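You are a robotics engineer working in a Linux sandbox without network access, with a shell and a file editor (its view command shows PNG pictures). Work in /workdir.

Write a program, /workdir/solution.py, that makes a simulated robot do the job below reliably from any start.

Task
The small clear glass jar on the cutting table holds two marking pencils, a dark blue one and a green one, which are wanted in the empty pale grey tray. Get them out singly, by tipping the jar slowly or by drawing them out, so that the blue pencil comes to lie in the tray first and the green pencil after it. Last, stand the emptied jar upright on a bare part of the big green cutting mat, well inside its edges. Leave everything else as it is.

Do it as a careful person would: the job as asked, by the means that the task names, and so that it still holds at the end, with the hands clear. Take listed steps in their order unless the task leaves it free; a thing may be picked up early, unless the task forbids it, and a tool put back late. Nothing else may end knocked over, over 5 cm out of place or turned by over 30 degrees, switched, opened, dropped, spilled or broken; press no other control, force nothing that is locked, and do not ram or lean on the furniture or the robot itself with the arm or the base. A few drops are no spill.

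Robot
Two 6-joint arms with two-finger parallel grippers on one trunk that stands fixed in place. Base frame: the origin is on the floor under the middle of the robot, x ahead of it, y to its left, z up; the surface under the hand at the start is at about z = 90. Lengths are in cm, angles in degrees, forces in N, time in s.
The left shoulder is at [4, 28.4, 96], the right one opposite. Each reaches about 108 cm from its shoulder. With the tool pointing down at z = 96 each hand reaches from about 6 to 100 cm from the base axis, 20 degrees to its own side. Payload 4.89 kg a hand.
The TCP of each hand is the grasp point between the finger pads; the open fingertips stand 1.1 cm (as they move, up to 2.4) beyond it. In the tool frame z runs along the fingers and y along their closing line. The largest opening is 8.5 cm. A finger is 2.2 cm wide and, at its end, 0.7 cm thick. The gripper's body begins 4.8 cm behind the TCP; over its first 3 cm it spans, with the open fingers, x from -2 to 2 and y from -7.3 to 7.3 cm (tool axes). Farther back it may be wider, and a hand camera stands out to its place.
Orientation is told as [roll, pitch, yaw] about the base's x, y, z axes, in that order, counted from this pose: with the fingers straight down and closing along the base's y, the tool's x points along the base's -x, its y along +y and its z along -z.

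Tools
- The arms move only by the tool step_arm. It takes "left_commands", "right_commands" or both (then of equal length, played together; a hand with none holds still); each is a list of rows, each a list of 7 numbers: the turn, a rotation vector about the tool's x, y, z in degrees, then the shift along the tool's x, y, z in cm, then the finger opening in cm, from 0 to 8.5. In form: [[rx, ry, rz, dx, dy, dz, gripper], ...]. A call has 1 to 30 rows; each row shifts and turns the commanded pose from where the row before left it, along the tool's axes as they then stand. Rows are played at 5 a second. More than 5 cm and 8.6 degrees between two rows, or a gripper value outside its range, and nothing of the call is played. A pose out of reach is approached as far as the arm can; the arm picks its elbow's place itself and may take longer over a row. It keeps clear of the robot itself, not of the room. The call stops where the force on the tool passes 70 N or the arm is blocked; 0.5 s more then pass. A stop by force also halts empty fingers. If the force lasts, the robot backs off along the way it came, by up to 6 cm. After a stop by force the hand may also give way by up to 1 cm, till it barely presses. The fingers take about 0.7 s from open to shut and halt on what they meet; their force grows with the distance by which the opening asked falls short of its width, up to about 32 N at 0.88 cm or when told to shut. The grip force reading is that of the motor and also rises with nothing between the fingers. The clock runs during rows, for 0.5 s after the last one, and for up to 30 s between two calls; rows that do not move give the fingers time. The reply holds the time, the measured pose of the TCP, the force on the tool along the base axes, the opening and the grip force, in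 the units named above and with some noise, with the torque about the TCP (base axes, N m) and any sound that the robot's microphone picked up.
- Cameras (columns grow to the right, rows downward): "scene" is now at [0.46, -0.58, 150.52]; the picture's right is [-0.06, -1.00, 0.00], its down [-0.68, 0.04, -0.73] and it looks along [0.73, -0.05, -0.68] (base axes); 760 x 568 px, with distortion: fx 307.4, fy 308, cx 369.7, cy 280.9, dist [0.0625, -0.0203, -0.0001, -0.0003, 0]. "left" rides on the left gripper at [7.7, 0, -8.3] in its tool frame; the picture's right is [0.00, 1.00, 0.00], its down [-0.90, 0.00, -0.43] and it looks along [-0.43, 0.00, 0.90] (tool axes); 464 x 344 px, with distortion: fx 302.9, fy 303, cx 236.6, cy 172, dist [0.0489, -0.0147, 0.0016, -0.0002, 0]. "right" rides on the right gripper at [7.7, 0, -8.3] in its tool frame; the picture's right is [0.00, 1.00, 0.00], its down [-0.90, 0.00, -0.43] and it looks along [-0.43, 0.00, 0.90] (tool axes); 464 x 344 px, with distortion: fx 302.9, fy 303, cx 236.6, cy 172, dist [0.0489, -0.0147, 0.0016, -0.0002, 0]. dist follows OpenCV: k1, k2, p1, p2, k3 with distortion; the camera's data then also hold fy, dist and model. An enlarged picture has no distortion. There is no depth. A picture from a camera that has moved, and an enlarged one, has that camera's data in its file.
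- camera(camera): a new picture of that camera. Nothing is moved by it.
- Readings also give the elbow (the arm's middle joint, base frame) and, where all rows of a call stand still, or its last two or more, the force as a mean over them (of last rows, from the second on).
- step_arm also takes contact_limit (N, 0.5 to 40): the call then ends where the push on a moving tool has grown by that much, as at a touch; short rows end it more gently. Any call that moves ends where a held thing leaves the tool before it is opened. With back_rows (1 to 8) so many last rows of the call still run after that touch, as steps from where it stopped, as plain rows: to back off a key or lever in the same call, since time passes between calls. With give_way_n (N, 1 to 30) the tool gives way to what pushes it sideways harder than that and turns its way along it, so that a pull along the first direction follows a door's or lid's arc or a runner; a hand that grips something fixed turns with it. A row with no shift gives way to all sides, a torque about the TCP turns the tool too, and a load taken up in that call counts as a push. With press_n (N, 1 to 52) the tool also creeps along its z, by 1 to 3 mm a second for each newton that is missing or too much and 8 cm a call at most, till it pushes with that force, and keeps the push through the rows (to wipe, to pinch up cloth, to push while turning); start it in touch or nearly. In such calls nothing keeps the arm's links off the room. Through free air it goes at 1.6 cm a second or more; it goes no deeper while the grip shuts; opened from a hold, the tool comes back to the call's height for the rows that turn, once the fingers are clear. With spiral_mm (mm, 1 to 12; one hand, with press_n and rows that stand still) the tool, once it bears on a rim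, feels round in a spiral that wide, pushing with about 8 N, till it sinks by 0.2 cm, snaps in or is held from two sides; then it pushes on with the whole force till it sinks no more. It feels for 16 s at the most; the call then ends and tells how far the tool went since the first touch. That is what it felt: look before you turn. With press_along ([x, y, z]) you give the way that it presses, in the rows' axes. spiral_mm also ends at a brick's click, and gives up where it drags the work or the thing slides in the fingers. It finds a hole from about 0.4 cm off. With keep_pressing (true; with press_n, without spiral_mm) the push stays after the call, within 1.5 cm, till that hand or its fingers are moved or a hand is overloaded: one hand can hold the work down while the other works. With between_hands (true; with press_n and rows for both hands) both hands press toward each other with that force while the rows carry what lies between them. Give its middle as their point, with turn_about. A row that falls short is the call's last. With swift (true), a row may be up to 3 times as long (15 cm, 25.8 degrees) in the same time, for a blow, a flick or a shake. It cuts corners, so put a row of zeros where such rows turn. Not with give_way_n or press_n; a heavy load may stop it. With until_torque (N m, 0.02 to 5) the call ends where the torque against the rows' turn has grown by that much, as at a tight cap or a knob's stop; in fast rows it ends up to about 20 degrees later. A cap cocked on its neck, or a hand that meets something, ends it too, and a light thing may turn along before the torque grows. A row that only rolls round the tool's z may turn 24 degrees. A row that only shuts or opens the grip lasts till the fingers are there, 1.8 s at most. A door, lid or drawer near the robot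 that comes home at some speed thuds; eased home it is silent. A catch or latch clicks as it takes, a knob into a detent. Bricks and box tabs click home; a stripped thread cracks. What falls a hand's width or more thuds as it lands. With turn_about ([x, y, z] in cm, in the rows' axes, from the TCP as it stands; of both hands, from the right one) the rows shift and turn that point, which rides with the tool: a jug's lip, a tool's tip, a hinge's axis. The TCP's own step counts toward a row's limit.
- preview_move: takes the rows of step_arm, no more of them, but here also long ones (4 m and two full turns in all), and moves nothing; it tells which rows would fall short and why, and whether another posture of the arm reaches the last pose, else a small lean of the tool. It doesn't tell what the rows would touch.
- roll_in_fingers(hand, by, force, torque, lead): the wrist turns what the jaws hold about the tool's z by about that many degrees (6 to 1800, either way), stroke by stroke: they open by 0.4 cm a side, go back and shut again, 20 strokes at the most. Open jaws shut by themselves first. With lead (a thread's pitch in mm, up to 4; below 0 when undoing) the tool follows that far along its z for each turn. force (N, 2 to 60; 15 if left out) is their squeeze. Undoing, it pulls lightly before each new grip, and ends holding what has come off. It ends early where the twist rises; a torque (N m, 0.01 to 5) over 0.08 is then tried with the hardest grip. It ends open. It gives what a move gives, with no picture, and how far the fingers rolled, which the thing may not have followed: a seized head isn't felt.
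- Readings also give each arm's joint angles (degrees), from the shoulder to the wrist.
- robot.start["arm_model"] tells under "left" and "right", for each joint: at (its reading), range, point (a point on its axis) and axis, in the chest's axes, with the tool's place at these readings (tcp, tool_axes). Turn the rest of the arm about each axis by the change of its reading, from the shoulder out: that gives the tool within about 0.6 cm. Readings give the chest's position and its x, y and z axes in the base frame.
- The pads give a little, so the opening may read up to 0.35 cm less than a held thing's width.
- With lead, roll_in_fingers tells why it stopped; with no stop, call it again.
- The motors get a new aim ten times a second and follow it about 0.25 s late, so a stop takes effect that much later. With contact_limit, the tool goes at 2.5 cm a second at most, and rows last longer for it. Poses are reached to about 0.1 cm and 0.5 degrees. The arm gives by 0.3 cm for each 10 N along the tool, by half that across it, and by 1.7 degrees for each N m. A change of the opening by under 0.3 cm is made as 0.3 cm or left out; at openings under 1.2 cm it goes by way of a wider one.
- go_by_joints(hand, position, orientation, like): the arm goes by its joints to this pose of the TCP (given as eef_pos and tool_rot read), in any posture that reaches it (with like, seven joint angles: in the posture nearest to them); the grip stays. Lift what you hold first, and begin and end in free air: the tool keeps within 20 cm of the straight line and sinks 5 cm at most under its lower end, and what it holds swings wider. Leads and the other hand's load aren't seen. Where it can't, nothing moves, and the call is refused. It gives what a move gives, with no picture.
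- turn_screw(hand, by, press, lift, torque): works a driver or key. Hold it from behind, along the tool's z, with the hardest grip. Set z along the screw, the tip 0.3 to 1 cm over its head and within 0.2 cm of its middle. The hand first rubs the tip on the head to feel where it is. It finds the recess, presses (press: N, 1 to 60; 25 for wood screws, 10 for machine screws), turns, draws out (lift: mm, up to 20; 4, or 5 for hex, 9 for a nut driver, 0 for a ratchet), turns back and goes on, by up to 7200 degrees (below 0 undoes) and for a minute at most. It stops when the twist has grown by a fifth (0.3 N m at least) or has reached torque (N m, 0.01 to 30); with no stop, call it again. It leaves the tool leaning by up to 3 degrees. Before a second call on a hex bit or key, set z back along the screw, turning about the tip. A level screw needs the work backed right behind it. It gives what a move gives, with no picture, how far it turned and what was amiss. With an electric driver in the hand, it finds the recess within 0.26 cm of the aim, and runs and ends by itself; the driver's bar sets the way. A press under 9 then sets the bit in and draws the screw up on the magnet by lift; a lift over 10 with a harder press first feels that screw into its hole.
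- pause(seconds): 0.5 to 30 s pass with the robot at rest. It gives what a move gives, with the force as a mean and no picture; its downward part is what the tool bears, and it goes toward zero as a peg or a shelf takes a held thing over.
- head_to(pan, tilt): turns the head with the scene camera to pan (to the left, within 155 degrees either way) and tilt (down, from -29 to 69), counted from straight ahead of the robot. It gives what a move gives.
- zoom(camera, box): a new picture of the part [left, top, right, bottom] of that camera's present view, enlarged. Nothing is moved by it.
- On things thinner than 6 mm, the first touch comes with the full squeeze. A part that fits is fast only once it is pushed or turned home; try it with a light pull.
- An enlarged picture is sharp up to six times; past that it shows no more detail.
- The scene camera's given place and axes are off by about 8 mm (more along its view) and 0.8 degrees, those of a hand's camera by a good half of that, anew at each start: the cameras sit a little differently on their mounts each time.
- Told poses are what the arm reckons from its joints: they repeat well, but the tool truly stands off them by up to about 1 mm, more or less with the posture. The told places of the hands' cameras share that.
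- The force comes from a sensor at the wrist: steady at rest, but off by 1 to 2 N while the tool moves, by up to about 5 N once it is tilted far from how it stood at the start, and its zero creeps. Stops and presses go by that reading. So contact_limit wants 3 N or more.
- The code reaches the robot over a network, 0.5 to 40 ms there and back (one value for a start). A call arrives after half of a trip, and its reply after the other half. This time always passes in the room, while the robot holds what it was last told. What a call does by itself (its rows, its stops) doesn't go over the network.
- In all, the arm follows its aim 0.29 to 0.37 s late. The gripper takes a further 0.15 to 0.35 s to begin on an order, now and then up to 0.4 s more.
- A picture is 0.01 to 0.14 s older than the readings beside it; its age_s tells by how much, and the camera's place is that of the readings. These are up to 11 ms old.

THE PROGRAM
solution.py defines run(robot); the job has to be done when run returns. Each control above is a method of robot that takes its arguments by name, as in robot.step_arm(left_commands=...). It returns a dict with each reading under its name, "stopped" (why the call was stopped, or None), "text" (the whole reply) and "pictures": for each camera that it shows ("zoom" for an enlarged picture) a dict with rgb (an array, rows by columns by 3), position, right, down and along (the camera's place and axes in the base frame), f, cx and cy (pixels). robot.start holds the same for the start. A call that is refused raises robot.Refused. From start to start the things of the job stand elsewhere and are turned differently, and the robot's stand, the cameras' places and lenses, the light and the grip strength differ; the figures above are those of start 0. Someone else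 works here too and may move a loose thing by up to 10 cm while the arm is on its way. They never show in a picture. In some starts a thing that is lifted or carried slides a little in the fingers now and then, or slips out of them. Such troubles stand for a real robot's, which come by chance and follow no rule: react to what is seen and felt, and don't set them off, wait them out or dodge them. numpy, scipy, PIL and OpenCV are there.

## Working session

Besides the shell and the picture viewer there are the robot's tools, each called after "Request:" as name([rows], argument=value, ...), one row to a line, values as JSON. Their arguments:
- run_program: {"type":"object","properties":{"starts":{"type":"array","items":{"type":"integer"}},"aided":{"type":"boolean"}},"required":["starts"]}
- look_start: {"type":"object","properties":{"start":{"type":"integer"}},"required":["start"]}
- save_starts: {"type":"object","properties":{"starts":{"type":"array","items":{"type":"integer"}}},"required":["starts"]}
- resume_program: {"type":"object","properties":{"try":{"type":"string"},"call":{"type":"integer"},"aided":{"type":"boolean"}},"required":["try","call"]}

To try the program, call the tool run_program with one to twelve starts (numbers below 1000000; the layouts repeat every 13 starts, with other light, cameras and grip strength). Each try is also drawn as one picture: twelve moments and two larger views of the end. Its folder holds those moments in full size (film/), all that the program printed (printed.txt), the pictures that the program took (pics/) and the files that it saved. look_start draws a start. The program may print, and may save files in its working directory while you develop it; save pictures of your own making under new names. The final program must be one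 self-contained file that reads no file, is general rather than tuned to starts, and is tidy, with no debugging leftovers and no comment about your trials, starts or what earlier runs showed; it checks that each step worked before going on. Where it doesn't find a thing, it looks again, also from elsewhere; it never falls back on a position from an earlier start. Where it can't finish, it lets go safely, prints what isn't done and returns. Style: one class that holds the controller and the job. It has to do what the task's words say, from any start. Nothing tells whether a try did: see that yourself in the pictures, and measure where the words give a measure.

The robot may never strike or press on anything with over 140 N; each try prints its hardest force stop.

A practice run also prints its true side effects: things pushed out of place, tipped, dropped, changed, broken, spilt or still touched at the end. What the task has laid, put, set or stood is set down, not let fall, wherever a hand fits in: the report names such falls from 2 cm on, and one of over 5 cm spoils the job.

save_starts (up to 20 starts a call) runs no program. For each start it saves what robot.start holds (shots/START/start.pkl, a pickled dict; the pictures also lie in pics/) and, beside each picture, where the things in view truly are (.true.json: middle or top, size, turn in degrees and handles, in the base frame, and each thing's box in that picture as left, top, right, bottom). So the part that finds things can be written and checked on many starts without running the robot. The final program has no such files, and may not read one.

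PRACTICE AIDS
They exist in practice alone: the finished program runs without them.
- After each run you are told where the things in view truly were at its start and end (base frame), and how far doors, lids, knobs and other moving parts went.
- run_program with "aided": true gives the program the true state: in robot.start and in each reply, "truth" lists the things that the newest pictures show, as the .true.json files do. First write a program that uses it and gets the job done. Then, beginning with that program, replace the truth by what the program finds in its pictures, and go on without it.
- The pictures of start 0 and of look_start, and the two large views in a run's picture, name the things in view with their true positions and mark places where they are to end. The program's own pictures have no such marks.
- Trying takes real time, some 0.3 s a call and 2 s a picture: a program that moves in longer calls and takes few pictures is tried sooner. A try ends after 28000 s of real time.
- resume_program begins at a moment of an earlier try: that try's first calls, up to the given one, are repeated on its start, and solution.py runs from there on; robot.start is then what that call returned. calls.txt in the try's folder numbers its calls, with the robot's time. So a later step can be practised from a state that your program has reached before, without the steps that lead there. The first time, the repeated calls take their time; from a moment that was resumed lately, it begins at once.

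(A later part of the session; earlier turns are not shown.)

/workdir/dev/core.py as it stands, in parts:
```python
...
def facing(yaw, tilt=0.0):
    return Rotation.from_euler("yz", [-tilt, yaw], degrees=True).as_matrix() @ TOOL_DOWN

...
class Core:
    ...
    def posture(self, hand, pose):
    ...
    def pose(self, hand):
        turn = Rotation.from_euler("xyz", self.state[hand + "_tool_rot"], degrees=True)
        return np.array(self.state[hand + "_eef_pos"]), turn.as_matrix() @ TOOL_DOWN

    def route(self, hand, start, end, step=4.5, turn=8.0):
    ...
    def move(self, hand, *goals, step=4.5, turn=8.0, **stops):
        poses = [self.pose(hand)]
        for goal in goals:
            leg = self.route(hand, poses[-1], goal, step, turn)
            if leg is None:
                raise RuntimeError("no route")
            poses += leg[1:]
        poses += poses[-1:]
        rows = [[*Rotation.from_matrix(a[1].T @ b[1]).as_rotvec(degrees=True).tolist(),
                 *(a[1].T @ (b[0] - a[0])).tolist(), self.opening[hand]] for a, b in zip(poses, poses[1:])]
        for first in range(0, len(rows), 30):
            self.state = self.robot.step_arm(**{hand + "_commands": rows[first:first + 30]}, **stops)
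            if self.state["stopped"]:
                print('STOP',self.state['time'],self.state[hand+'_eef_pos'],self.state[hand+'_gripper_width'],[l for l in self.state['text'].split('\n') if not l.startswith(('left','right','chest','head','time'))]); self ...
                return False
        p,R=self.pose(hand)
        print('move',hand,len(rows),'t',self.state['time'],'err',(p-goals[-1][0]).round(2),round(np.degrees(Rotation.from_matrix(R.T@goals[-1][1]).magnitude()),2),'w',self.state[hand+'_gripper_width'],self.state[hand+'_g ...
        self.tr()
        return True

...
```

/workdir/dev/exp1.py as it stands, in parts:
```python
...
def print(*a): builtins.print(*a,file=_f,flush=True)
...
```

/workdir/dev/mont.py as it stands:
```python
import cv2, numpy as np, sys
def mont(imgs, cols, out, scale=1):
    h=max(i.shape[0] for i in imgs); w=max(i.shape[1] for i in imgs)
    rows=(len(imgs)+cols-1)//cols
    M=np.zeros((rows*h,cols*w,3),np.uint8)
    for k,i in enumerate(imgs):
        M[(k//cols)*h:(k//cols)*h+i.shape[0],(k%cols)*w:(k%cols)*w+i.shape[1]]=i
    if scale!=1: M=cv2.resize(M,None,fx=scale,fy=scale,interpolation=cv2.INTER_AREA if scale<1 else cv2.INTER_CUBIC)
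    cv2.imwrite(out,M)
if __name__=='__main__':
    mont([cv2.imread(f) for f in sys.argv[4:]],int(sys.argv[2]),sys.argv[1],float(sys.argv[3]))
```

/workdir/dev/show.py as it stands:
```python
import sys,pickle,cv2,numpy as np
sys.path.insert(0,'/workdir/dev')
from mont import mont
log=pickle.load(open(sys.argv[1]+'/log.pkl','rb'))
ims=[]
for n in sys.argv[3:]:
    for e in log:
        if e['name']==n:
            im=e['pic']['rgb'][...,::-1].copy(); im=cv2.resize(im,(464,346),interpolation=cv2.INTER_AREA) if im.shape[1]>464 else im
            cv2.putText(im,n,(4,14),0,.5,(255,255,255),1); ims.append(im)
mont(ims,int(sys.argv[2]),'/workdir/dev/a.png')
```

Request:
run_program(starts=[1,2,3,4,5,6,7,8,9,10,11,12], aided=true)

```text
start 1: the program ran to its end; ended at 204 s after 105 calls; force stops 0; side effects: none; picture: runs/005_start1/film.png
truly, at the start (base frame, cm): marking pencil middle [35.8, -5.2, 97.5], turned 16.0 degrees; tea tray middle [48.9, 21.0, 93.0], turned 55.0 degrees; marking pencil middle [33.0, -7.2, 97.5], turned 166.0 degrees; pencil jar middle [34.4, -6.2, 94.5], turned -84.0 degrees; craft mat top [89.9, -8.1, 90.3], turned -150.0 degrees; pincushion middle [56.2, -17.9, 91.6], turned -150.0 degrees; seam glue bottle middle [56.7, -32.7, 94.4], turned -150.0 degrees; sponge middle [45.1, -39.5, 91.6]; quilt block middle [63.0, -2.2, 90.4], its own corners [[64.2, 10.7, 90.2], [50.4, -1.9, 90.2], [61.6, -14.4, 90.5], [75.4, -1.8, 90.6]], 100% lying open
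truly, at the end (base frame, cm): marking pencil middle [44.5, 16.1, 90.9], turned -35.0 degrees; tea tray middle [48.9, 21.0, 93.0], turned 55.0 degrees; marking pencil middle [50.2, 21.2, 90.9], turned -34.0 degrees; pencil jar middle [77.4, -18.1, 94.8], turned -84.0 degrees; craft mat top [89.9, -8.1, 90.3], turned -150.0 degrees; acrylic template middle [89.0, -25.4, 90.4], turned -138.0 degrees; craft mat middle [89.9, -8.1, 90.1], turned -150.0 degrees; pincushion middle [56.2, -17.9, 91.6], turned -150.0 degrees; quilt block middle [63.0, -2.2, 90.4], its own corners [[64.2, 10.7, 90.2], [50.4, -1.9, 90.2], [61.6, -14.4, 90.5], [75.4, -1.8, 90.6]], 100% lying open; seam glue bottle middle [56.7, -32.7, 94.4], turned -150.0 degrees; wooden ruler middle [100.8, -11.0, 90.6], turned 162.0 degrees; pattern booklet middle [80.7, 11.5, 90.9], turned -147.0 degrees; card template middle [62.7, -44.8, 90.1], turned -149.0 degrees; sponge middle [45.1, -39.5, 91.6]
truly, parts that move: right pedestal top drawer slides from 0 (shut) to 359 (open) mm: 0 at the start, 0 to 0 on the way, 0 at the end

start 2: the program ran to its end; ended at 193 s after 102 calls; force stops 0; side effects: none; picture: runs/005_start2/film.png
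truly, at the start (base frame, cm): marking pencil middle [45.3, -12.9, 97.5], turned 15.0 degrees; tea tray middle [51.4, 23.0, 93.0], turned 95.0 degrees; marking pencil middle [42.5, -14.8, 97.5], turned 165.0 degrees; pencil jar middle [43.9, -13.8, 94.5], turned -85.0 degrees; craft mat top [89.9, -8.1, 90.3], turned -150.0 degrees; seam glue bottle middle [56.7, -32.7, 94.4], turned -150.0 degrees; pincushion middle [56.2, -17.9, 91.6], turned -150.0 degrees; sponge middle [45.1, -39.5, 91.6]; quilt block middle [63.0, -2.2, 90.4], its own corners [[64.2, 10.7, 90.2], [50.4, -1.9, 90.2], [61.6, -14.4, 90.5], [75.4, -1.8, 90.6]], 100% lying open; card template middle [62.7, -44.8, 90.1], turned -149.0 degrees
truly, at the end (base frame, cm): marking pencil middle [51.8, 29.5, 90.9], turned 5.0 degrees; tea tray middle [51.4, 23.0, 93.0], turned 95.0 degrees; marking pencil middle [50.5, 21.9, 90.9], turned -176.0 degrees; pencil jar middle [77.4, -18.0, 94.8], turned -85.0 degrees; craft mat top [89.9, -8.1, 90.3], turned -150.0 degrees; acrylic template middle [89.0, -25.4, 90.4], turned -138.0 degrees; craft mat middle [89.9, -8.1, 90.1], turned -150.0 degrees; pincushion middle [56.2, -17.9, 91.6], turned -150.0 degrees; quilt block middle [63.0, -2.2, 90.4], its own corners [[64.2, 10.7, 90.2], [50.4, -1.9, 90.2], [61.6, -14.4, 90.5], [75.4, -1.8, 90.6]], 100% lying open; seam glue bottle middle [56.7, -32.7, 94.4], turned -150.0 degrees; wooden ruler middle [100.8, -11.0, 90.6], turned 162.0 degrees; pattern booklet middle [80.7, 11.5, 90.9], turned -147.0 degrees; card template middle [62.7, -44.8, 90.1], turned -149.0 degrees; sponge middle [45.1, -39.5, 91.6]
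truly, parts that move: right pedestal top drawer slides from 0 (shut) to 359 (open) mm: 0 at the start, 0 to 0 on the way, 0 at the end

start 3: the program ran to its end; ended at 200 s after 105 calls; force stops 0; side effects: none; picture: runs/005_start3/film.png
truly, at the start (base frame, cm): marking pencil middle [44.0, -6.1, 97.5], turned -38.0 degrees; tea tray middle [50.6, 27.7, 93.0], turned -132.0 degrees; marking pencil middle [40.8, -5.1, 97.5], turned 112.0 degrees; pencil jar middle [42.4, -5.6, 94.5], turned -138.0 degrees; craft mat top [89.9, -3.1, 90.3], turned -150.0 degrees; pincushion middle [56.2, -12.9, 91.6], turned -150.0 degrees; seam glue bottle middle [56.7, -27.6, 94.4], turned -150.0 degrees; sponge middle [45.1, -34.5, 91.6]; quilt block middle [63.0, 2.9, 90.4], its own corners [[64.2, 15.7, 90.2], [50.4, 3.1, 90.2], [61.6, -9.4, 90.5], [75.4, 3.2, 90.6]], 100% lying open; card template middle [62.7, -39.8, 90.1], turned -149.0 degrees
truly, at the end (base frame, cm): marking pencil middle [45.4, 23.4, 90.9], turned 138.0 degrees; tea tray middle [50.6, 27.7, 93.0], turned -132.0 degrees; marking pencil middle [51.9, 27.6, 90.9], turned -42.0 degrees; pencil jar middle [77.3, -13.2, 94.8], turned -138.0 degrees; craft mat top [89.9, -3.1, 90.3], turned -150.0 degrees; acrylic template middle [89.0, -20.4, 90.4], turned -138.0 degrees; craft mat middle [89.9, -3.1, 90.1], turned -150.0 degrees; pincushion middle [56.2, -12.9, 91.6], turned -150.0 degrees; quilt block middle [63.0, 2.9, 90.4], its own corners [[64.2, 15.7, 90.2], [50.4, 3.1, 90.2], [61.6, -9.4, 90.5], [75.4, 3.2, 90.6]], 100% lying open; seam glue bottle middle [56.7, -27.6, 94.4], turned -150.0 degrees; wooden ruler middle [100.8, -5.9, 90.6], turned 162.0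 degrees; pattern booklet middle [80.7, 16.5, 90.9], turned -147.0 degrees; card template middle [62.7, -39.8, 90.1], turned -149.0 degrees; sponge middle [45.1, -34.5, 91.6]
truly, parts that move: right pedestal top drawer slides from 0 (shut) to 359 (open) mm: 0 at the start, 0 to 0 on the way, 0 at the end

start 4: the program ran to its end; ended at 188 s after 102 calls; force stops 0; side effects: none; picture: runs/005_start4/film.png
truly, at the start (base frame, cm): marking pencil middle [45.0, -5.1, 97.5], turned -14.0 degrees; tea tray middle [58.8, 22.7, 93.0], turned -93.0 degrees; marking pencil middle [41.6, -5.5, 97.5], turned 136.0 degrees; pencil jar middle [43.3, -5.3, 94.5], turned -114.0 degrees; craft mat top [89.9, -13.1, 90.3], turned -150.0 degrees; pincushion middle [56.2, -22.9, 91.6], turned -150.0 degrees; seam glue bottle middle [56.7, -37.7, 94.4], turned -150.0 degrees; quilt block middle [63.0, -7.2, 90.4], its own corners [[64.2, 5.7, 90.2], [50.4, -6.9, 90.2], [61.6, -19.4, 90.5], [75.4, -6.8, 90.6]], 100% lying open; sponge middle [45.1, -44.5, 91.6]; card template middle [62.7, -49.8, 90.1], turned -149.0 degrees
truly, at the end (base frame, cm): marking pencil middle [60.2, 29.1, 90.9], turned -3.0 degrees; tea tray middle [58.8, 22.7, 93.0], turned -93.0 degrees; marking pencil middle [57.8, 22.0, 90.9], turned 177.0 degrees; pencil jar middle [77.4, -23.1, 94.8], turned -109.0 degrees; craft mat top [89.9, -13.1, 90.3], turned -150.0 degrees; acrylic template middle [89.0, -30.4, 90.4], turned -138.0 degrees; craft mat middle [89.9, -13.1, 90.1], turned -150.0 degrees; pincushion middle [56.2, -22.9, 91.6], turned -150.0 degrees; quilt block middle [63.0, -7.2, 90.4], its own corners [[64.2, 5.7, 90.2], [50.4, -6.9, 90.2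], [61.6, -19.4, 90.5], [75.4, -6.8, 90.6]], 100% lying open; seam glue bottle middle [56.7, -37.7, 94.4], turned -150.0 degrees; wooden ruler middle [100.8, -16.0, 90.6], turned 162.0 degrees; pattern booklet middle [80.7, 6.5, 90.9], turned -147.0 degrees; card template middle [62.7, -49.8, 90.1], turned -149.0 degrees; sponge middle [45.1, -44.5, 91.6]

start 5: the program ran to its end; ended at 183 s after 102 calls; force stops 0; side effects: none; picture: runs/005_start5/film.png
truly, at the start (base frame, cm): marking pencil middle [44.1, -16.4, 97.5], turned 2.0 degrees; tea tray middle [49.6, 16.4, 93.0], turned -80.0 degrees; marking pencil middle [40.9, -17.6, 97.5], turned 152.0 degrees; pencil jar middle [42.5, -17.0, 94.5], turned -98.0 degrees; craft mat top [89.9, -13.1, 90.3], turned -150.0 degrees; seam glue bottle middle [56.7, -37.6, 94.4], turned -150.0 degrees; sponge middle [45.1, -44.5, 91.6]; pincushion middle [56.2, -22.9, 91.6], turned -150.0 degrees; card template middle [62.7, -49.8, 90.1], turned -149.0 degrees; quilt block middle [63.0, -7.1, 90.4], its own corners [[64.2, 5.7, 90.2], [50.4, -6.9, 90.2], [61.6, -19.4, 90.5], [75.4, -6.8, 90.6]], 100% lying open
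truly, at the end (base frame, cm): marking pencil middle [49.4, 23.0, 90.9], turned 10.0 degrees; tea tray middle [49.6, 16.4, 93.0], turned -80.0 degrees; marking pencil middle [76.0, -23.7, 97.8], turned 157.0 degrees; pencil jar middle [77.4, -23.1, 94.8], turned -98.0 degrees; craft mat top [89.9, -13.1, 90.3], turned -150.0 degrees; acrylic template middle [89.0, -30.4, 90.4], turned -138.0 degrees; craft mat middle [89.9, -13.1, 90.1], turned -150.0 degrees; pincushion middle [56.2, -22.9, 91.6], turned -150.0 degrees; quilt block middle [63.0, -7.1, 90.4], its own corners [[64.2, 5.7, 90.2], [50.4, -6.9, 90.2], [61.6, -19.4, 90.5], [75.4, -6.8, 90.6]], 100% lying open; seam glue bottle middle [56.7, -37.6, 94.4], turned -150.0 degrees; wooden ruler middle [100.8, -15.9, 90.6], turned 162.0 degrees; pattern booklet middle [80.7, 6.5, 90.9], turned -147.0 degrees; card template middle [62.7, -49.8, 90.1], turned -149.0 degrees; sponge middle [45.1, -44.5, 91.6]

start 6: the program ran to its end; ended at 169 s after 100 calls; force stops 1, the hardest at 78 N; side effects: none; picture: runs/005_start6/film.png
truly, at the start (base frame, cm): marking pencil middle [41.5, -12.7, 97.5], turned -80.0 degrees; tea tray middle [47.1, 12.2, 93.0], turned 13.0 degrees; marking pencil middle [39.7, -9.7, 97.5], turned 70.0 degrees; pencil jar middle [40.6, -11.2, 94.5], turned -180.0 degrees; craft mat top [89.9, -13.1, 90.3], turned -150.0 degrees; seam glue bottle middle [56.7, -37.7, 94.4], turned -150.0 degrees; pincushion middle [56.2, -22.9, 91.6], turned -150.0 degrees; sponge middle [45.1, -44.5, 91.6]; card template middle [62.7, -49.8, 90.1], turned -149.0 degrees; quilt block middle [63.0, -7.2, 90.4], its own corners [[64.2, 5.7, 90.2], [50.4, -6.9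, 90.2], [61.6, -19.4, 90.5], [75.4, -6.8, 90.6]], 100% lying open; acrylic template middle [89.0, -30.4, 90.4], turned -138.0 degrees
truly, at the end (base frame, cm): marking pencil middle [78.1, -23.4, 97.3], turned -89.0 degrees; tea tray middle [47.1, 12.2, 93.0], turned 13.0 degrees; marking pencil middle [77.7, -21.7, 97.7], turned 54.0 degrees; pencil jar middle [76.8, -23.1, 94.8], turned 180.0 degrees; craft mat top [89.9, -13.1, 90.3], turned -150.0 degrees; acrylic template middle [89.0, -30.4, 90.4], turned -138.0 degrees; craft mat middle [89.9, -13.1, 90.1], turned -150.0 degrees; pincushion middle [56.3, -23.0, 91.6], turned -155.0 degrees; quilt block middle [63.1, -7.1, 90.4], its own corners [[64.2, 5.8, 90.2], [50.5, -6.9, 90.3], [61.9, -19.4, 90.5], [75.6, -6.6, 90.6]], 100% lying open; seam glue bottle middle [56.7, -37.7, 94.4], turned -150.0 degrees; wooden ruler middle [100.8, -16.0, 90.6], turned 162.0 degrees; pattern booklet middle [80.7, 6.5, 90.9], turned -147.0 degrees; card template middle [62.7, -49.8, 90.1], turned -149.0 degrees; sponge middle [45.1, -44.5, 91.6]

start 7: the program ran to its end; ended at 188 s after 102 calls; force stops 0; side effects: none; picture: runs/005_start7/film.png
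truly, at the start (base frame, cm): marking pencil middle [50.1, -12.5, 97.5], turned -45.0 degrees; tea tray middle [56.2, 22.4, 93.1], turned -77.0 degrees; marking pencil middle [47.1, -11.1, 97.5], turned 105.0 degrees; pencil jar middle [48.6, -11.8, 94.5], turned -145.0 degrees; craft mat top [94.9, -8.1, 90.3], turned -150.0 degrees; pincushion middle [61.2, -17.9, 91.6], turned -150.0 degrees; seam glue bottle middle [61.7, -32.7, 94.4], turned -150.0 degrees; sponge middle [50.1, -39.5, 91.6]; quilt block middle [68.0, -2.2, 90.4], its own corners [[69.2, 10.7, 90.2], [55.4, -1.9, 90.2], [66.6, -14.4, 90.5], [80.4, -1.8, 90.6]], 100% lying open; card template middle [67.7, -44.8, 90.1], turned -149.0 degrees; pattern booklet middle [85.7, 11.5, 90.9], turned -147.0 degrees
truly, at the end (base frame, cm): marking pencil middle [55.6, 29.0, 91.0], turned 13.0 degrees; tea tray middle [56.2, 22.4, 93.1], turned -77.0 degrees; marking pencil middle [55.4, 21.3, 91.0], turned -168.0 degrees; pencil jar middle [82.5, -18.0, 94.8], turned -145.0 degrees; craft mat top [94.9, -8.1, 90.3], turned -150.0 degrees; acrylic template middle [94.0, -25.4, 90.4], turned -138.0 degrees; craft mat middle [94.9, -8.1, 90.1], turned -150.0 degrees; pincushion middle [61.2, -17.9, 91.6], turned -150.0 degrees; quilt block middle [68.0, -2.2, 90.4], its own corners [[69.2, 10.7, 90.2], [55.4, -1.9, 90.2], [66.6, -14.4, 90.5], [80.4, -1.8, 90.6]], 100% lying open; seam glue bottle middle [61.7, -32.7, 94.4], turned -150.0 degrees; wooden ruler middle [105.8, -11.0, 90.6], turned 162.0 degrees; pattern booklet middle [85.7, 11.5, 90.9], turned -147.0 degrees; card template middle [67.7, -44.8, 90.1], turned -149.0 degrees; sponge middle [50.1, -39.5, 91.6]
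truly, parts that move: right pedestal top drawer slides from 0 (shut) to 359 (open) mm: 0 at the start, 0 to 0 on the way, 0 at the end

start 8: the program ran to its end; ended at 208 s after 104 calls; force stops 0; side effects: none; picture: runs/005_start8/film.png
truly, at the start (base frame, cm): marking pencil middle [45.0, -3.0, 97.5], turned -21.0 degrees; tea tray middle [52.4, 25.4, 93.0], turned -130.0 degrees; marking pencil middle [41.6, -3.0, 97.5], turned 129.0 degrees; pencil jar middle [43.3, -3.0, 94.5], turned -121.0 degrees; craft mat top [94.9, -3.1, 90.3], turned -150.0 degrees; pincushion middle [61.2, -12.9, 91.6], turned -150.0 degrees; seam glue bottle middle [61.7, -27.6, 94.4], turned -150.0 degrees; sponge middle [50.1, -34.5, 91.6]; quilt block middle [68.0, 2.9, 90.4], its own corners [[69.2, 15.7, 90.2], [55.4, 3.1, 90.2], [66.6, -9.4, 90.5], [80.4, 3.2, 90.6]], 100% lying open
truly, at the end (base frame, cm): marking pencil middle [47.4, 21.0, 90.9], turned 140.0 degrees; tea tray middle [52.4, 25.4, 93.0], turned -130.0 degrees; marking pencil middle [53.6, 25.6, 90.9], turned -40.0 degrees; pencil jar middle [82.3, -13.1, 94.8], turned -122.0 degrees; craft mat top [94.9, -3.1, 90.3], turned -150.0 degrees; acrylic template middle [94.0, -20.4, 90.4], turned -138.0 degrees; craft mat middle [94.9, -3.1, 90.1], turned -150.0 degrees; pincushion middle [61.2, -12.9, 91.6], turned -150.0 degrees; quilt block middle [68.0, 2.9, 90.4], its own corners [[69.2, 15.7, 90.2], [55.4, 3.1, 90.2], [66.6, -9.4, 90.5], [80.4, 3.2, 90.6]], 100% lying open; seam glue bottle middle [61.7, -27.6, 94.4], turned -150.0 degrees; wooden ruler middle [105.8, -5.9, 90.6], turned 162.0 degrees; pattern booklet middle [85.7, 16.5, 90.9], turned -147.0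 degrees; card template middle [67.7, -39.8, 90.1], turned -149.0 degrees; sponge middle [50.1, -34.5, 91.6]
truly, parts that move: right pedestal top drawer slides from 0 (shut) to 359 (open) mm: 0 at the start, 0 to 0 on the way, 0 at the end

start 9: the program ran to its end; ended at 198 s after 105 calls; force stops 0; side effects: none; picture: runs/005_start9/film.png
truly, at the start (base frame, cm): marking pencil middle [46.7, -1.0, 97.5], turned -72.0 degrees; tea tray middle [49.7, 22.8, 93.0], turned -144.0 degrees; marking pencil middle [44.5, 1.7, 97.5], turned 78.0 degrees; pencil jar middle [45.6, 0.4, 94.5], turned -172.0 degrees; craft mat top [89.9, -8.1, 90.3], turned -150.0 degrees; pincushion middle [56.2, -17.9, 91.6], turned -150.0 degrees; seam glue bottle middle [56.7, -32.7, 94.4], turned -150.0 degrees; sponge middle [45.1, -39.5, 91.6]; quilt block middle [63.0, -2.2, 90.4], its own corners [[64.2, 10.7, 90.2], [50.4, -1.9, 90.2], [61.6, -14.4, 90.5], [75.4, -1.8, 90.6]], 100% lying open
truly, at the end (base frame, cm): marking pencil middle [43.9, 19.7, 90.9], turned 126.0 degrees; tea tray middle [49.7, 22.8, 93.0], turned -144.0 degrees; marking pencil middle [50.9, 22.7, 90.9], turned 127.0 degrees; pencil jar middle [77.3, -18.1, 94.8], turned -178.0 degrees; craft mat top [89.9, -8.1, 90.3], turned -150.0 degrees; acrylic template middle [89.0, -25.4, 90.4], turned -138.0 degrees; craft mat middle [89.9, -8.1, 90.1], turned -150.0 degrees; pincushion middle [56.2, -17.9, 91.6], turned -150.0 degrees; quilt block middle [63.0, -2.2, 90.4], its own corners [[64.2, 10.7, 90.2], [50.4, -1.9, 90.2], [61.6, -14.4, 90.5], [75.4, -1.8, 90.6]], 100% lying open; seam glue bottle middle [56.7, -32.7, 94.4], turned -150.0 degrees; wooden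 ruler middle [100.8, -11.0, 90.6], turned 162.0 degrees; pattern booklet middle [80.7, 11.5, 90.9], turned -147.0 degrees; card template middle [62.7, -44.8, 90.1], turned -149.0 degrees; sponge middle [45.1, -39.5, 91.6]
truly, parts that move: right pedestal top drawer slides from 0 (shut) to 359 (open) mm: 0 at the start, 0 to 0 on the way, 0 at the end

start 10: the program ran to its end; ended at 173 s after 100 calls; force stops 1, the hardest at 82 N; side effects: pincushion red was pushed out of place; picture: runs/005_start10/film.png
truly, at the start (base frame, cm): marking pencil middle [38.6, -10.5, 97.5], turned -70.0 degrees; tea tray middle [48.1, 25.1, 93.0], turned -166.0 degrees; marking pencil middle [36.4, -7.9, 97.5], turned 80.0 degrees; pencil jar middle [37.5, -9.2, 94.5], turned -170.0 degrees; craft mat top [89.9, -8.1, 90.3], turned -150.0 degrees; seam glue bottle middle [56.7, -32.6, 94.4], turned -150.0 degrees; pincushion middle [56.2, -17.9, 91.6], turned -150.0 degrees; sponge middle [45.1, -39.5, 91.6]; card template middle [62.7, -44.8, 90.1], turned -149.0 degrees; quilt block middle [63.0, -2.1, 90.4], its own corners [[64.2, 10.7, 90.2], [50.4, -1.9, 90.2], [61.6, -14.4, 90.5], [75.4, -1.8, 90.6]], 100% lying open
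truly, at the end (base frame, cm): marking pencil middle [77.5, -17.5, 97.2], turned -80.0 degrees; tea tray middle [48.1, 25.1, 93.0], turned -166.0 degrees; marking pencil middle [75.7, -16.7, 97.8], turned 75.0 degrees; pencil jar middle [76.7, -18.1, 94.8], turned -172.0 degrees; craft mat top [89.9, -8.1, 90.3], turned -150.0 degrees; acrylic template middle [89.0, -25.4, 90.4], turned -138.0 degrees; craft mat middle [89.9, -8.1, 90.1], turned -150.0 degrees; pincushion middle [58.8, -20.4, 91.6], turned 135.0 degrees; quilt block middle [63.0, -2.1, 90.4], its own corners [[64.2, 10.7, 90.2], [50.4, -1.9, 90.2], [61.6, -14.4, 90.5], [75.4, -1.8, 90.6]], 100% lying open; seam glue bottle middle [56.7, -32.6, 94.4], turned -150.0 degrees; wooden ruler middle [100.8, -10.9, 90.6], turned 162.0 degrees; pattern booklet middle [80.7, 11.5, 90.9], turned -147.0 degrees; card template middle [62.7, -44.8, 90.1], turned -149.0 degrees; sponge middle [45.1, -39.5, 91.6]
truly, parts that move: right pedestal top drawer slides from 0 (shut) to 359 (open) mm: 0 at the start, 0 to 0 on the way, 0 at the end

start 11: the program ran to its end; ended at 177 s after 101 calls; force stops 0; side effects: none; picture: runs/005_start11/film.png
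truly, at the start (base frame, cm): marking pencil middle [41.8, -7.8, 97.5], turned -36.0 degrees; tea tray middle [46.8, 19.1, 93.0], turned 134.0 degrees; marking pencil middle [38.6, -6.8, 97.5], turned 114.0 degrees; pencil jar middle [40.2, -7.3, 94.5], turned -136.0 degrees; craft mat top [89.9, -8.1, 90.3], turned -150.0 degrees; seam glue bottle middle [56.7, -32.6, 94.4], turned -150.0 degrees; pincushion middle [56.2, -17.9, 91.6], turned -150.0 degrees; sponge middle [45.1, -39.5, 91.6]; card template middle [62.7, -44.8, 90.1], turned -149.0 degrees; quilt block middle [63.0, -2.1, 90.4], its own corners [[64.2, 10.7, 90.2], [50.4, -1.9, 90.2], [61.6, -14.4, 90.5], [75.4, -1.8, 90.6]], 100% lying open; pattern booklet middle [80.7, 11.5, 90.9], turned -147.0 degrees
truly, at the end (base frame, cm): marking pencil middle [43.2, 24.7, 90.9], turned 45.0 degrees; tea tray middle [46.8, 19.1, 93.0], turned 134.0 degrees; marking pencil middle [75.8, -17.7, 97.8], turned 113.0 degrees; pencil jar middle [77.4, -18.2, 94.8], turned -136.0 degrees; craft mat top [89.9, -8.1, 90.3], turned -150.0 degrees; acrylic template middle [89.0, -25.4, 90.4], turned -138.0 degrees; craft mat middle [89.9, -8.1, 90.1], turned -150.0 degrees; pincushion middle [56.2, -17.9, 91.6], turned -150.0 degrees; quilt block middle [63.0, -2.1, 90.4], its own corners [[64.2, 10.7, 90.2], [50.4, -1.9, 90.2], [61.6, -14.4, 90.5], [75.4, -1.8, 90.6]], 100% lying open; seam glue bottle middle [56.7, -32.6, 94.4], turned -150.0 degrees; wooden ruler middle [100.8, -10.9, 90.6], turned 162.0 degrees; pattern booklet middle [80.7, 11.5, 90.9], turned -147.0 degrees; card template middle [62.7, -44.8, 90.1], turned -149.0 degrees; sponge middle [45.1, -39.5, 91.6]

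start 12: the program ran to its end; ended at 190 s after 102 calls; force stops 0; side effects: none; picture: runs/005_start12/film.png
truly, at the start (base frame, cm): marking pencil middle [43.6, -6.5, 97.5], turned -79.0 degrees; tea tray middle [46.1, 18.3, 93.0], turned -165.0 degrees; marking pencil middle [41.8, -3.6, 97.5], turned 71.0 degrees; pencil jar middle [42.7, -5.0, 94.5], turned -179.0 degrees; craft mat top [89.9, -8.1, 90.3], turned -150.0 degrees; seam glue bottle middle [56.7, -32.7, 94.4], turned -150.0 degrees; pincushion middle [56.2, -17.9, 91.6], turned -150.0 degrees; sponge middle [45.1, -39.5, 91.6]; card template middle [62.7, -44.8, 90.1], turned -149.0 degrees; quilt block middle [63.0, -2.2, 90.4], its own corners [[64.2, 10.7, 90.2], [50.4, -1.9, 90.2], [61.6, -14.4, 90.5], [75.4, -1.8, 90.6]], 100% lying open
truly, at the end (base frame, cm): marking pencil middle [39.5, 17.5, 90.9], turned -75.0 degrees; tea tray middle [46.1, 18.3, 93.0], turned -165.0 degrees; marking pencil middle [47.2, 17.6, 90.9], turned 105.0 degrees; pencil jar middle [77.3, -18.1, 94.8], turned 180.0 degrees; craft mat top [89.9, -8.1, 90.3], turned -150.0 degrees; acrylic template middle [89.0, -25.4, 90.4], turned -138.0 degrees; craft mat middle [89.9, -8.1, 90.1], turned -150.0 degrees; pincushion middle [56.2, -17.9, 91.6], turned -150.0 degrees; quilt block middle [63.0, -2.2, 90.4], its own corners [[64.2, 10.7, 90.2], [50.4, -1.9, 90.2], [61.6, -14.4, 90.5], [75.4, -1.8, 90.6]], 100% lying open; seam glue bottle middle [56.7, -32.7, 94.4], turned -150.0 degrees; wooden ruler middle [100.8, -11.0, 90.6], turned 162.0 degrees; pattern booklet middle [80.7, 11.5, 90.9], turned -147.0 degrees; card template middle [62.7, -44.8, 90.1], turned -149.0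 degrees; sponge middle [45.1, -39.5, 91.6]
truly, parts that move: right pedestal top drawer slides from 0 (shut) to 359 (open) mm: 0 at the start, 0 to 0 on the way, 0 at the end
```

```bash
cd /workdir; cat > dev/ev.py <<'E'
import sys,re
for d in sys.argv[1:]:
    print('==',d)
    for l in open(d+'/dbg.txt'):
        if l.startswith(('STOP','MOVED','az','no pencil')) or (l.startswith('jaws 0')): print('  ',l.strip()[:230])
E
python3 dev/ev.py runs/005_start{1,3,5,6,8,9,10,11} | sed 's/the commanded pose now.*//; s/the force on the tool changed by as much as was asked/contact/'; grep -B6 -A3 MOVED runs/005_start{1,8}/dbg.txt | cut -d- -f2- | cut -c1-260
```

```text
== runs/005_start1
   az -165 0
   jaws 0.0 1.16 36.2 57.6 []
   az -110 0.11512962024924889
   jaws 0.0 1.16 37.2 116.1 []
   jaws 0 6.77 36.4 187.3 []
   STOP 199.3 [77.42, -18.05, 96.31] 6.77 ["stopped in row 8 (right hand): contact; 
== runs/005_start3
   az -115 0.35402463626132885
   jaws 0.0 1.12 45.3 56.3 []
   az -105 0.10405616940300888
   jaws 0.0 1.12 45.3 112.0 []
   jaws 0 6.64 44.5 183.3 []
   STOP 194.8 [77.37, -13.16, 96.26] 6.64 ["stopped in row 9 (right hand): contact; 
== runs/005_start5
   az -155 0
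   jaws 0.0 1.08 35.0 58.0 []
   az 20 0.3376575643909092
   jaws 0.0 0.0 27.7 98.5 []
   jaws 0 6.72 34.4 167.2 []
   STOP 178.4 [77.43, -23.08, 96.24] 6.72 ["stopped in row 9 (right hand): contact; 
== runs/005_start6
   az 40 1.0362434679265107
   jaws 0.0 0.0 29.7 48.9 []
   az 40 1.0362434679265107
   jaws 0.0 0.0 29.9 88.0 []
   STOP 151.0 [41.05, -10.96, 99.68] 8.53 ['stops so far: 1, the hardest at 78 N', 'stopped in row 12 (right hand): the force on the tool passed its limit at 78 N (the readings are from after the stop); the commanded pose is now the 
   jaws 0 6.17 36.3 153.3 ['stops so far: 1, the hardest at 78 N']
   STOP 163.8 [77.49, -23.13, 98.95] 6.45 ['stops so far: 1, the hardest at 78 N', "stopped in row 8 (right hand): contact; 
== runs/005_start8
   az -170 0
   jaws 0.0 1.08 40.1 60.3 []
   az -100 0.513634937524813
   jaws 0.0 1.15 41.0 119.4 []
   jaws 0 6.77 40.3 191.0 []
   STOP 203.5 [82.36, -13.08, 96.24] 6.77 ["stopped in row 10 (right hand): contact; 
== runs/005_start9
   az -150 1.1736579704442534
   jaws 0.0 1.12 32.8 57.1 []
   az -95 0.05751352760455575
   jaws 0.0 1.12 32.8 112.1 []
   jaws 0 6.69 33.0 181.7 []
   STOP 192.9 [77.37, -18.1, 96.3] 6.53 ["stopped in row 9 (right hand): contact; 
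== runs/005_start10
   az 50 1.7636416907261037
   jaws 0.0 0.0 24.1 49.5 []
   az 50 1.7636416907261037
   jaws 0.0 0.0 24.6 91.2 []
   STOP 154.7 [38.04, -8.92, 99.67] 8.53 ['stops so far: 1, the hardest at 82 N', 'stopped in row 13 (right hand): the force on the tool passed its limit at 82 N (the readings are from after the stop); the commanded pose is now the m
   jaws 0 6.41 33.1 157.1 ['stops so far: 1, the hardest at 82 N']
   STOP 167.7 [77.6, -18.05, 98.94] 6.64 ['stops so far: 1, the hardest at 82 N', "stopped in row 7 (right hand): contact; 
== runs/005_start11
   az -115 0.35402463626132885
   jaws 0.0 1.1 38.0 55.2 []
   az 25 0.4179921251707981
   jaws 0.0 0.0 30.4 95.8 []
   jaws 0 6.69 38.5 160.8 []
   STOP 172.2 [77.38, -18.12, 96.34] 6.69 ["stopped in row 9 (right hand): contact; 
```

```bash
cd /workdir && for s in 5 6; do echo == $s; grep -A9 "^az [24]0" runs/005_start$s/dbg.txt | head -11| cut -c1-200; done; python3 dev/show.py runs/005_start5 4 green_pre green_at green_at_scene green_held; cp dev/a.png dev/b.png;  python3 dev/show.py runs/005_start6 4 blue_pre blue_at blue_at_scene blue_held; python3 dev/mont.py dev/a.png 1 0.8 dev/b.png dev/a.png
```

```text
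== 5
az 20 0.3376575643909092
jaws 2.5 2.44 0.0 93.3 []
move left 19 t 95.7 err [0.18 1.45 9.12] 27.73 w 2.44 0.0 [-1.5, -0.6, 0.4] []
  snap green_pre
move left 16 t 96.8 err [-5.28 -0.56 12.81] 27.73 w 2.44 0.1 [-1.4, -0.6, 0.5] []
  snap green_at
  snap green_at_scene
jaws 0.0 0.0 27.7 98.5 []
move left 9 t 99.6 err [-5.27 -0.56 -0.19] 27.73 w 0.0 28.6 [-0.9, -0.5, 0.6] []
  snap green_held
== 6
az 40 1.0362434679265107
jaws 2.5 2.45 0.2 43.2 []
move left 23 t 46.2 err [-1.26  2.25  8.81] 24.11 w 2.45 0.1 [1.7, -0.4, 1.0] []
  snap blue_pre
move left 16 t 47.3 err [-5.66 -1.54 12.46] 23.74 w 2.45 0.0 [1.6, -0.2, 1.2] []
  snap blue_at
  snap blue_at_scene
jaws 0.0 0.0 29.7 48.9 []
move left 8 t 49.9 err [-5.65 -1.55 -0.55] 23.52 w 0.0 29.8 [1.7, -0.4, 1.5] []
  snap blue_held
--
```

View /workdir/dev/a.png

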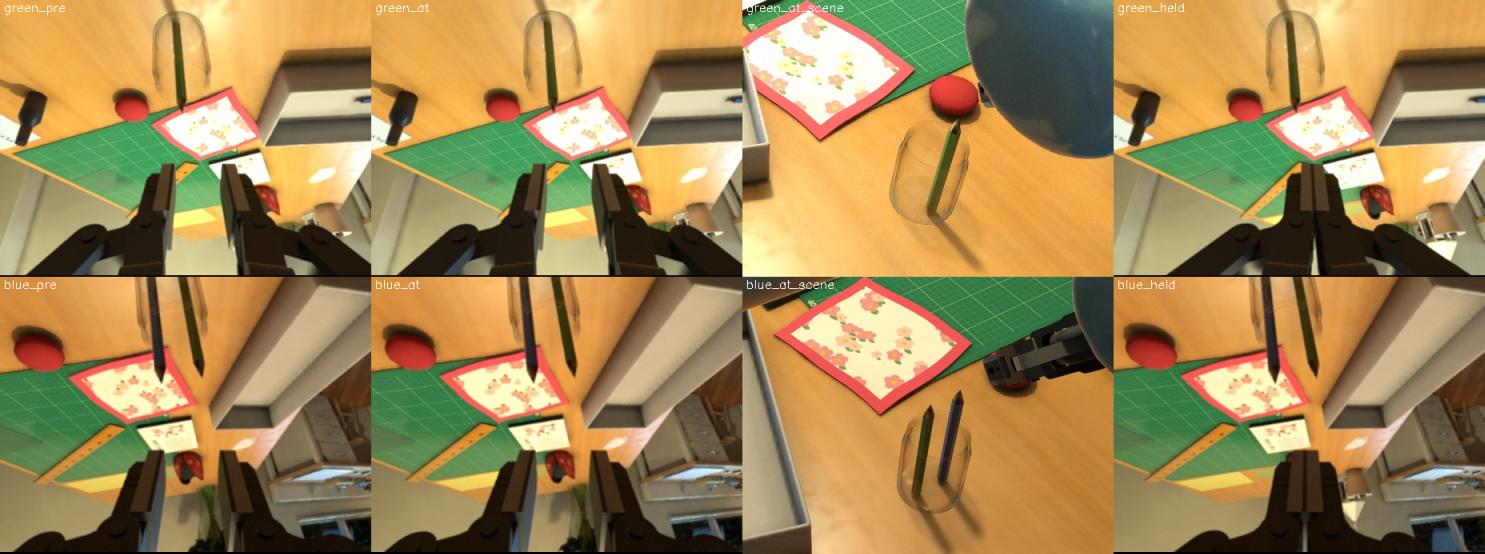

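```bash
cd /workdir && cat > dev/slide.py <<'E'
import sys,pickle,numpy as np
from scipy.spatial.transform import Rotation as Rot
for d in sys.argv[1:]:
    log=pickle.load(open(d+'/log.pkl','rb')); out=[]; j0=t0=None
    for e in log:
        n=e['name']; st=e['state']
        for t in e['truth']:
            if t['name']=='tea tray':
                if t0 is not None and np.linalg.norm(np.array(t['centre'])-t0)>.15: out.append(f'TRAY {n} {t["centre"]}')
                t0=np.array(t['centre'])
            if t['name']=='pencil jar' and not n.startswith(('jar_held','jar_over','jar_down','jar_left')):
                if j0 is not None and np.linalg.norm(np.array(t['centre'])-j0)>.15: out.append(f'JAR {n} {t["centre"]}')
                j0=np.array(t['centre'])
        if n.split('_')[-1] in('held','over','down'):
            h='right' if n.startswith('jar') else 'left'
            p=np.array(st[h+'_eef_pos']); R=Rot.from_euler('xyz',st[h+'_tool_rot'],degrees=True).as_matrix()@np.diag([-1.,1,-1])
            c=[t for t in e['truth'] if t['name']==('pencil jar' if h=='right' else 'marking pencil')]
            if not c: continue
            t=min(c,key=lambda t:np.linalg.norm(t['centre']-p)); l=R.T@(t['centre']-p)
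            out.append(f"{n[0]}{n.split('_')[1][0]}({l[0]:.1f},{l[2]:.1f},{t['tilt']})")
        if n=='lost': out.append('LOST')
    print(d[-8:],' '.join(out))
E
python3 dev/slide.py runs/005_start*
cat > dev/exp2.py <<'E'
import builtins
def run(robot):
    s=Core(robot)
    s.move('right',(np.array([35,-55,125.]),facing(0)))
    h='left'
    s.move(h,(np.array([42,-10,118.]),facing(0)))
    for az in (-90,-60,-45,-30,-15,0,20):
        R=facing(az,57); g=np.array([40.9,-17.6,101.7])-8.4*R[:,2]
        poses=s.route(h,s.pose(h),(g,R),step=9,turn=16)
        rows=[[*Rotation.from_matrix(a[1].T@b[1]).as_rotvec(degrees=True).tolist(),*(a[1].T@(b[0]-a[0])).tolist(),2.5] for a,b in zip(poses,poses[1:])]
        r=robot.preview_move(left_commands=rows)
        print(az,s.posture(h,(g,R)).joints[2:].round(0).tolist(),{k:str(v)[:330] for k,v in r.items() if k in('text','stopped')},list(r)[:6] if az in(-90,20) else '')
E
sed 's/^        print(.move.*$//; s/; self.tr()//; s/^        self.tr()$//' dev/core.py > solution.py; cat dev/exp2.py >> solution.py
```

```text
5_start1 bh(3.5,3.8,0) bo(3.5,3.7,87) bd(3.6,3.7,87) gh(3.4,3.7,0) go(3.5,3.6,87) gd(3.5,3.7,87) jh(0.0,1.5,0) jo(-0.0,1.5,0) jd(0.0,1.5,0)
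_start10 bh(5.4,18.0,0) bo(7.1,23.1,0) bd(17.3,5.1,0) gh(4.9,17.6,0) go(13.4,26.8,0) gd(23.6,8.7,0) jh(0.6,5.2,1) jo(0.6,5.3,2) jd(0.8,4.1,0)
_start11 bh(3.5,3.5,0) bo(3.6,3.5,87) bd(3.5,3.6,87) gh(4.6,18.1,0) go(-1.2,26.1,90) gd(9.3,8.3,90) jh(0.0,1.5,0) jo(0.0,1.6,0) jd(-0.0,1.5,0)
_start12 bh(3.6,3.6,0) bo(3.4,3.7,86) bd(3.4,3.8,84) gh(3.6,3.6,7) go(3.7,3.8,79) gd(3.7,3.8,79) jh(0.1,1.5,0) jo(0.1,1.5,0) jd(0.0,1.5,0)
5_start2 bh(3.6,3.7,0) bo(3.4,3.5,87) bd(3.4,3.5,87) gh(3.5,3.7,0) go(3.5,3.7,86) gd(3.4,3.6,86) jh(0.1,1.5,0) jo(0.0,1.5,1) jd(0.0,1.5,0)
5_start3 bh(3.5,3.7,1) bo(3.5,3.7,87) bd(3.5,3.7,87) gh(3.6,3.7,0) go(3.6,3.7,87) gd(3.6,3.7,87) jh(-0.0,1.5,0) jo(-0.0,1.5,0) jd(0.1,1.5,0)
5_start4 bh(3.5,3.8,0) bo(3.3,3.8,86) bd(3.3,3.8,87) gh(3.5,3.7,0) go(3.5,3.9,87) gd(3.6,3.8,87) jh(0.1,1.5,0) jo(0.0,1.5,0) jd(0.1,1.6,0)
5_start5 bh(3.5,3.6,0) bo(3.5,3.6,87) bd(3.4,3.7,85) gh(3.5,18.5,0) go(-0.9,26.1,90) gd(9.4,8.2,90) jh(-0.1,1.5,0) jo(-0.0,1.4,0) jd(0.0,1.4,0)
5_start6 bh(4.9,17.8,0) bo(0.9,19.5,0) bd(11.1,1.6,0) gh(5.1,17.7,0) go(7.2,23.2,0) gd(17.4,5.4,0) jh(0.5,5.2,1) jo(0.5,5.9,2) jd(0.7,4.1,0)
5_start7 bh(3.5,3.8,0) bo(3.6,3.7,88) bd(3.5,3.7,87) gh(3.5,3.7,1) go(3.6,3.6,87) gd(3.6,3.6,87) jh(-0.0,1.5,0) jo(-0.0,1.4,1) jd(0.0,1.5,0)
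5_start8 bh(3.5,3.7,0) bo(3.5,3.6,87) bd(3.5,3.7,87) gh(3.6,3.7,0) go(3.6,3.6,87) gd(3.5,3.7,87) JAR jar_pre [40.9, 1.8, 94.5] JAR jar_at [40.8, 2.0, 94.5] jh(0.0,1.4,0) jo(0.0,1.4,0) jd(0.1,1.4,0)
5_start9 bh(3.5,3.7,0) bo(3.5,3.7,87) bd(3.4,3.7,87) gh(3.6,3.7,0) go(3.7,3.6,87) gd(3.7,3.7,87) jh(-0.0,1.4,0) jo(0.1,1.5,0) jd(0.1,1.5,0)
```

Request:
run_program(starts=[5])

```text
start 5: the program ran to its end; ended at 6 s after 9 calls; force stops 0; side effects: none; picture: runs/006_start5/film.png
truly, at the start (base frame, cm): marking pencil middle [44.1, -16.4, 97.5], turned 2.0 degrees; tea tray middle [49.6, 16.4, 93.0], turned -80.0 degrees; marking pencil middle [40.9, -17.6, 97.5], turned 152.0 degrees; pencil jar middle [42.5, -17.0, 94.5], turned -98.0 degrees; craft mat top [89.9, -13.1, 90.3], turned -150.0 degrees; seam glue bottle middle [56.7, -37.6, 94.4], turned -150.0 degrees; sponge middle [45.1, -44.5, 91.6]; pincushion middle [56.2, -22.9, 91.6], turned -150.0 degrees; card template middle [62.7, -49.8, 90.1], turned -149.0 degrees; quilt block middle [63.0, -7.1, 90.4], its own corners [[64.2, 5.7, 90.2], [50.4, -6.9, 90.2], [61.6, -19.4, 90.5], [75.4, -6.8, 90.6]], 100% lying open
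truly, at the end (base frame, cm): marking pencil middle [44.1, -16.4, 97.5], turned 2.0 degrees; tea tray middle [49.6, 16.4, 93.0], turned -80.0 degrees; marking pencil middle [40.9, -17.6, 97.5], turned 152.0 degrees; pencil jar middle [42.5, -17.0, 94.5], turned -98.0 degrees; pincushion middle [56.2, -22.9, 91.6], turned -150.0 degrees; quilt block middle [63.0, -7.1, 90.4], its own corners [[64.2, 5.7, 90.2], [50.4, -6.9, 90.2], [61.6, -19.4, 90.5], [75.4, -6.8, 90.6]], 100% lying open; sponge middle [45.1, -44.5, 91.6]; seam glue bottle middle [56.7, -37.6, 94.4], turned -150.0 degrees; card template middle [62.7, -49.8, 90.1], turned -149.0 degrees
-90 [[33.0, 13.0, 114.0], [34.0, 13.0, 114.0], [41.0, 10.0, 119.0]] {'stopped': 'None', 'text': 'every row is in reach'} ['stopped', 'text', 'every row is in reach', 'pictures']
-60 [[23.0, 9.0, 111.0], [23.0, 10.0, 111.0], [27.0, 6.0, 119.0]] {'stopped': 'None', 'text': 'every row is in reach'} 
-45 [[18.0, 6.0, 111.0], [18.0, 6.0, 111.0], [22.0, 2.0, 119.0]] {'stopped': 'None', 'text': 'every row is in reach'} 
-30 [[14.0, 1.0, 111.0], [14.0, 1.0, 111.0], [17.0, -4.0, 119.0]] {'stopped': 'None', 'text': 'every row is in reach'} 
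-15 [[11.0, -4.0, 113.0], [12.0, -4.0, 113.0], [14.0, -11.0, 119.0]] {'stopped': 'None', 'text': 'every row is in reach'} 
0 [[10.0, -9.0, 115.0], [11.0, -9.0, 115.0], [14.0, -18.0, 119.0]] {'stopped': 'None', 'text': 'left hand would fall short: row 4, 5, 6 (row 4: the arm would meet the other arm; short by 1.4 cm and 5.0 degrees; no clear posture reaches the last pose from here; it does with the tool turned by [-8.0, 0.0, -13.0] degrees about the base axes)'} 
20 [[12.0, -18.0, 120.0], [12.0, -17.0, 120.0], [15.0, -27.0, 119.0]] {'stopped': 'None', 'text': 'left hand would fall short: row 6, 7, 8 (row 6: the arm would meet the other arm; short by 2.8 cm and 10.0 degrees; no clear posture reaches the last pose from here; it does with the tool turned by [-15.0, -6.0, -25.0] degrees about the base axes)'} ['stopped', 'text', 'left hand would fall short', 'pictures']
```

```bash
cd /workdir && cat > dev/vis.py <<'E'
import sys,pickle,glob,time
sys.path.insert(0,'/workdir/dev')
from core import *
from mont import mont
RUNS=['runs/004_start0']+[f'runs/005_start{i}' for i in range(1,13)]
def mkview(e,mount=None):
    pic=e['pic']; rgb=pic['rgb']; f=pic['f']
    if 'dist' in pic:
        K=np.array([[f,0,pic['cx']],[0,pic['fy'],pic['cy']],[0,0,1]]); K2=K.copy(); K2[1,1]=f
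        rgb=cv2.undistort(rgb,K,np.array(pic['dist']),None,K2)
    return Record(camera=e['cam'],rgb=rgb,f=f,centre=np.array([pic['cx'],pic['cy']]),told_place=np.array(pic['position']),told_axes=np.array([pic['right'],pic['down'],pic['along']]),name=e['name'],truth=e['truth'],state=e['state'])
def mounted(view,error):
    view.place=view.told_place+error[:3]@view.told_axes
    view.axes=Rotation.from_rotvec(error[3:],degrees=True).as_matrix()@view.told_axes
    return view
def project(view,points):
    local=(points-view.place)@view.axes.T
    return view.centre+view.f*local[...,:2]/np.maximum(local[...,2:],1e-3)
def rays(view,pixels):
    d=np.concatenate([(pixels-view.centre)/view.f,np.ones_like(pixels[...,:1])],-1)@view.axes
    return d/np.linalg.norm(d,axis=-1,keepdims=True)
def grid(centre,half,cell,z):
    s=np.arange(-half,half+cell/2,cell)
    return np.stack(np.broadcast_arrays(centre[0]+s[:,None],centre[1]+s[None,:],z),-1)
def sample(view,image,points,outside=0):
    px=project(view,points).astype(np.float32)
    return cv2.remap(image,px[...,0],px[...,1],cv2.INTER_LINEAR,borderValue=(outside,)*3)
def load(run):
    return {e['name']:mounted(mkview(e),np.zeros(6)) for e in pickle.load(open('/workdir/'+run+'/log.pkl','rb'))}
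def thing(v,name): return [t for t in v.truth if t['name']==name]
def calibrate(views,centre,mounts,free,verbose=False):
    cell=0.1; plane=grid(centre,26,cell,90.3); sift=cv2.SIFT_create(contrastThreshold=0.02)
    found=[]
    for v in views:
        mounted(v,mounts[v.camera])
        grey=cv2.cvtColor(v.rgb,cv2.COLOR_RGB2GRAY)
        px=np.linalg.norm(project(v,np.r_[centre[:2],90]+cell*v.axes[0])-project(v,np.r_[centre[:2],90]))
        if px>1.2: grey=cv2.GaussianBlur(grey,(0,0),px*0.4)
        top=sample(v,grey,plane); ok=cv2.erode((top>25).astype(np.uint8),np.ones((9,9),np.uint8))
        keys,desc=sift.detectAndCompute(top,ok)
        pts=plane[0,0]+np.array([[k.pt[1]*cell,k.pt[0]*cell,0] for k in keys])
        found.append((pts,desc,np.array([k.angle for k in keys]),project(v,pts)))
    pairs=[]
    for i in range(len(views)):
        for j in range(i):
            a,b=found[i],found[j]
            near=(np.linalg.norm(a[0][:,None]-b[0][None],axis=2)<3.5)&(np.abs((a[2][:,None]-b[2][None]+180)%360-180)<20)
            m=[x[0] for x in cv2.BFMatcher().knnMatch(a[1],b[1],2,near.astype(np.uint8)) if len(x)==2 and x[0].distance<min(220,0.7*x[1].distance)]
            if len(m)>=8: pairs.append((views[i],views[j],a[3][[x.queryIdx for x in m]],b[3][[x.trainIdx for x in m]]))
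    def misfit(x,full=False):
        for k,c in enumerate(free): mounts[c]=x[1+6*k:7+6*k]
        for v in views: mounted(v,mounts[v.camera])
        out=[];zs=[]
        for va,vb,pa,pb in pairs:
            ra,rb=rays(va,pa),rays(vb,pb); n=np.cross(ra,rb); s=np.linalg.norm(n,axis=1); base=vb.place-va.place
            out.append(n@base/s/0.04)
            z=va.place[2]+ra[:,2]*np.einsum('ij,ij->i',np.cross(base,rb),n)/s**2
            zs.append(z)
            out.append((z-x[0])/np.hypot(0.15,0.04/s))
        if full: return out,zs
        return np.concatenate(out+[x[1:]/0.5])
    x=np.r_[90.3,np.concatenate([mounts[c] for c in free])]
    for scale in (10,3,1): x=optimize.least_squares(misfit,x,loss='cauchy',f_scale=scale).x
    out,zs=misfit(x,True)
    if verbose: print([len(p[2]) for p in pairs],'med gap',np.median(np.abs(np.concatenate(out[::2])))*0.04)
    return x[0]
if __name__=='__main__':
    res={}
    for run in RUNS:
        V=load(run); mounts={c:np.zeros(6) for c in('left','right','scene')}
        t=time.time()
        jar=np.array(thing(V['scene'],'pencil jar')[0]['centre']); mat=np.array(thing(V['scene'],'craft mat')[0]['top'])
        z1=calibrate([V[f'calL{k}'] for k in range(4)],(jar+mat)/2-[5,0,0],mounts,['left'],True)
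        z2=calibrate([V[f'calR{k}'] for k in range(4)],mat-[18,2,0],mounts,['right'],True)
        calibrate([V[f'calL{k}'] for k in range(4)]+[V['scene_mid']],(jar+mat)/2-[5,0,0],mounts,['scene'])
        print(run[-7:],round(z1,2),round(z2,2),*[mounts[c].round(2) for c in mounts],round(time.time()-t,1))
        res[run]=mounts
    pickle.dump(res,open('/workdir/dev/mounts.pkl','wb'))
E
python3 dev/vis.py
```

```text
Still running in the background as job /tmp/bash_jobs.1000/9067f05721cf (pid 1714).
```

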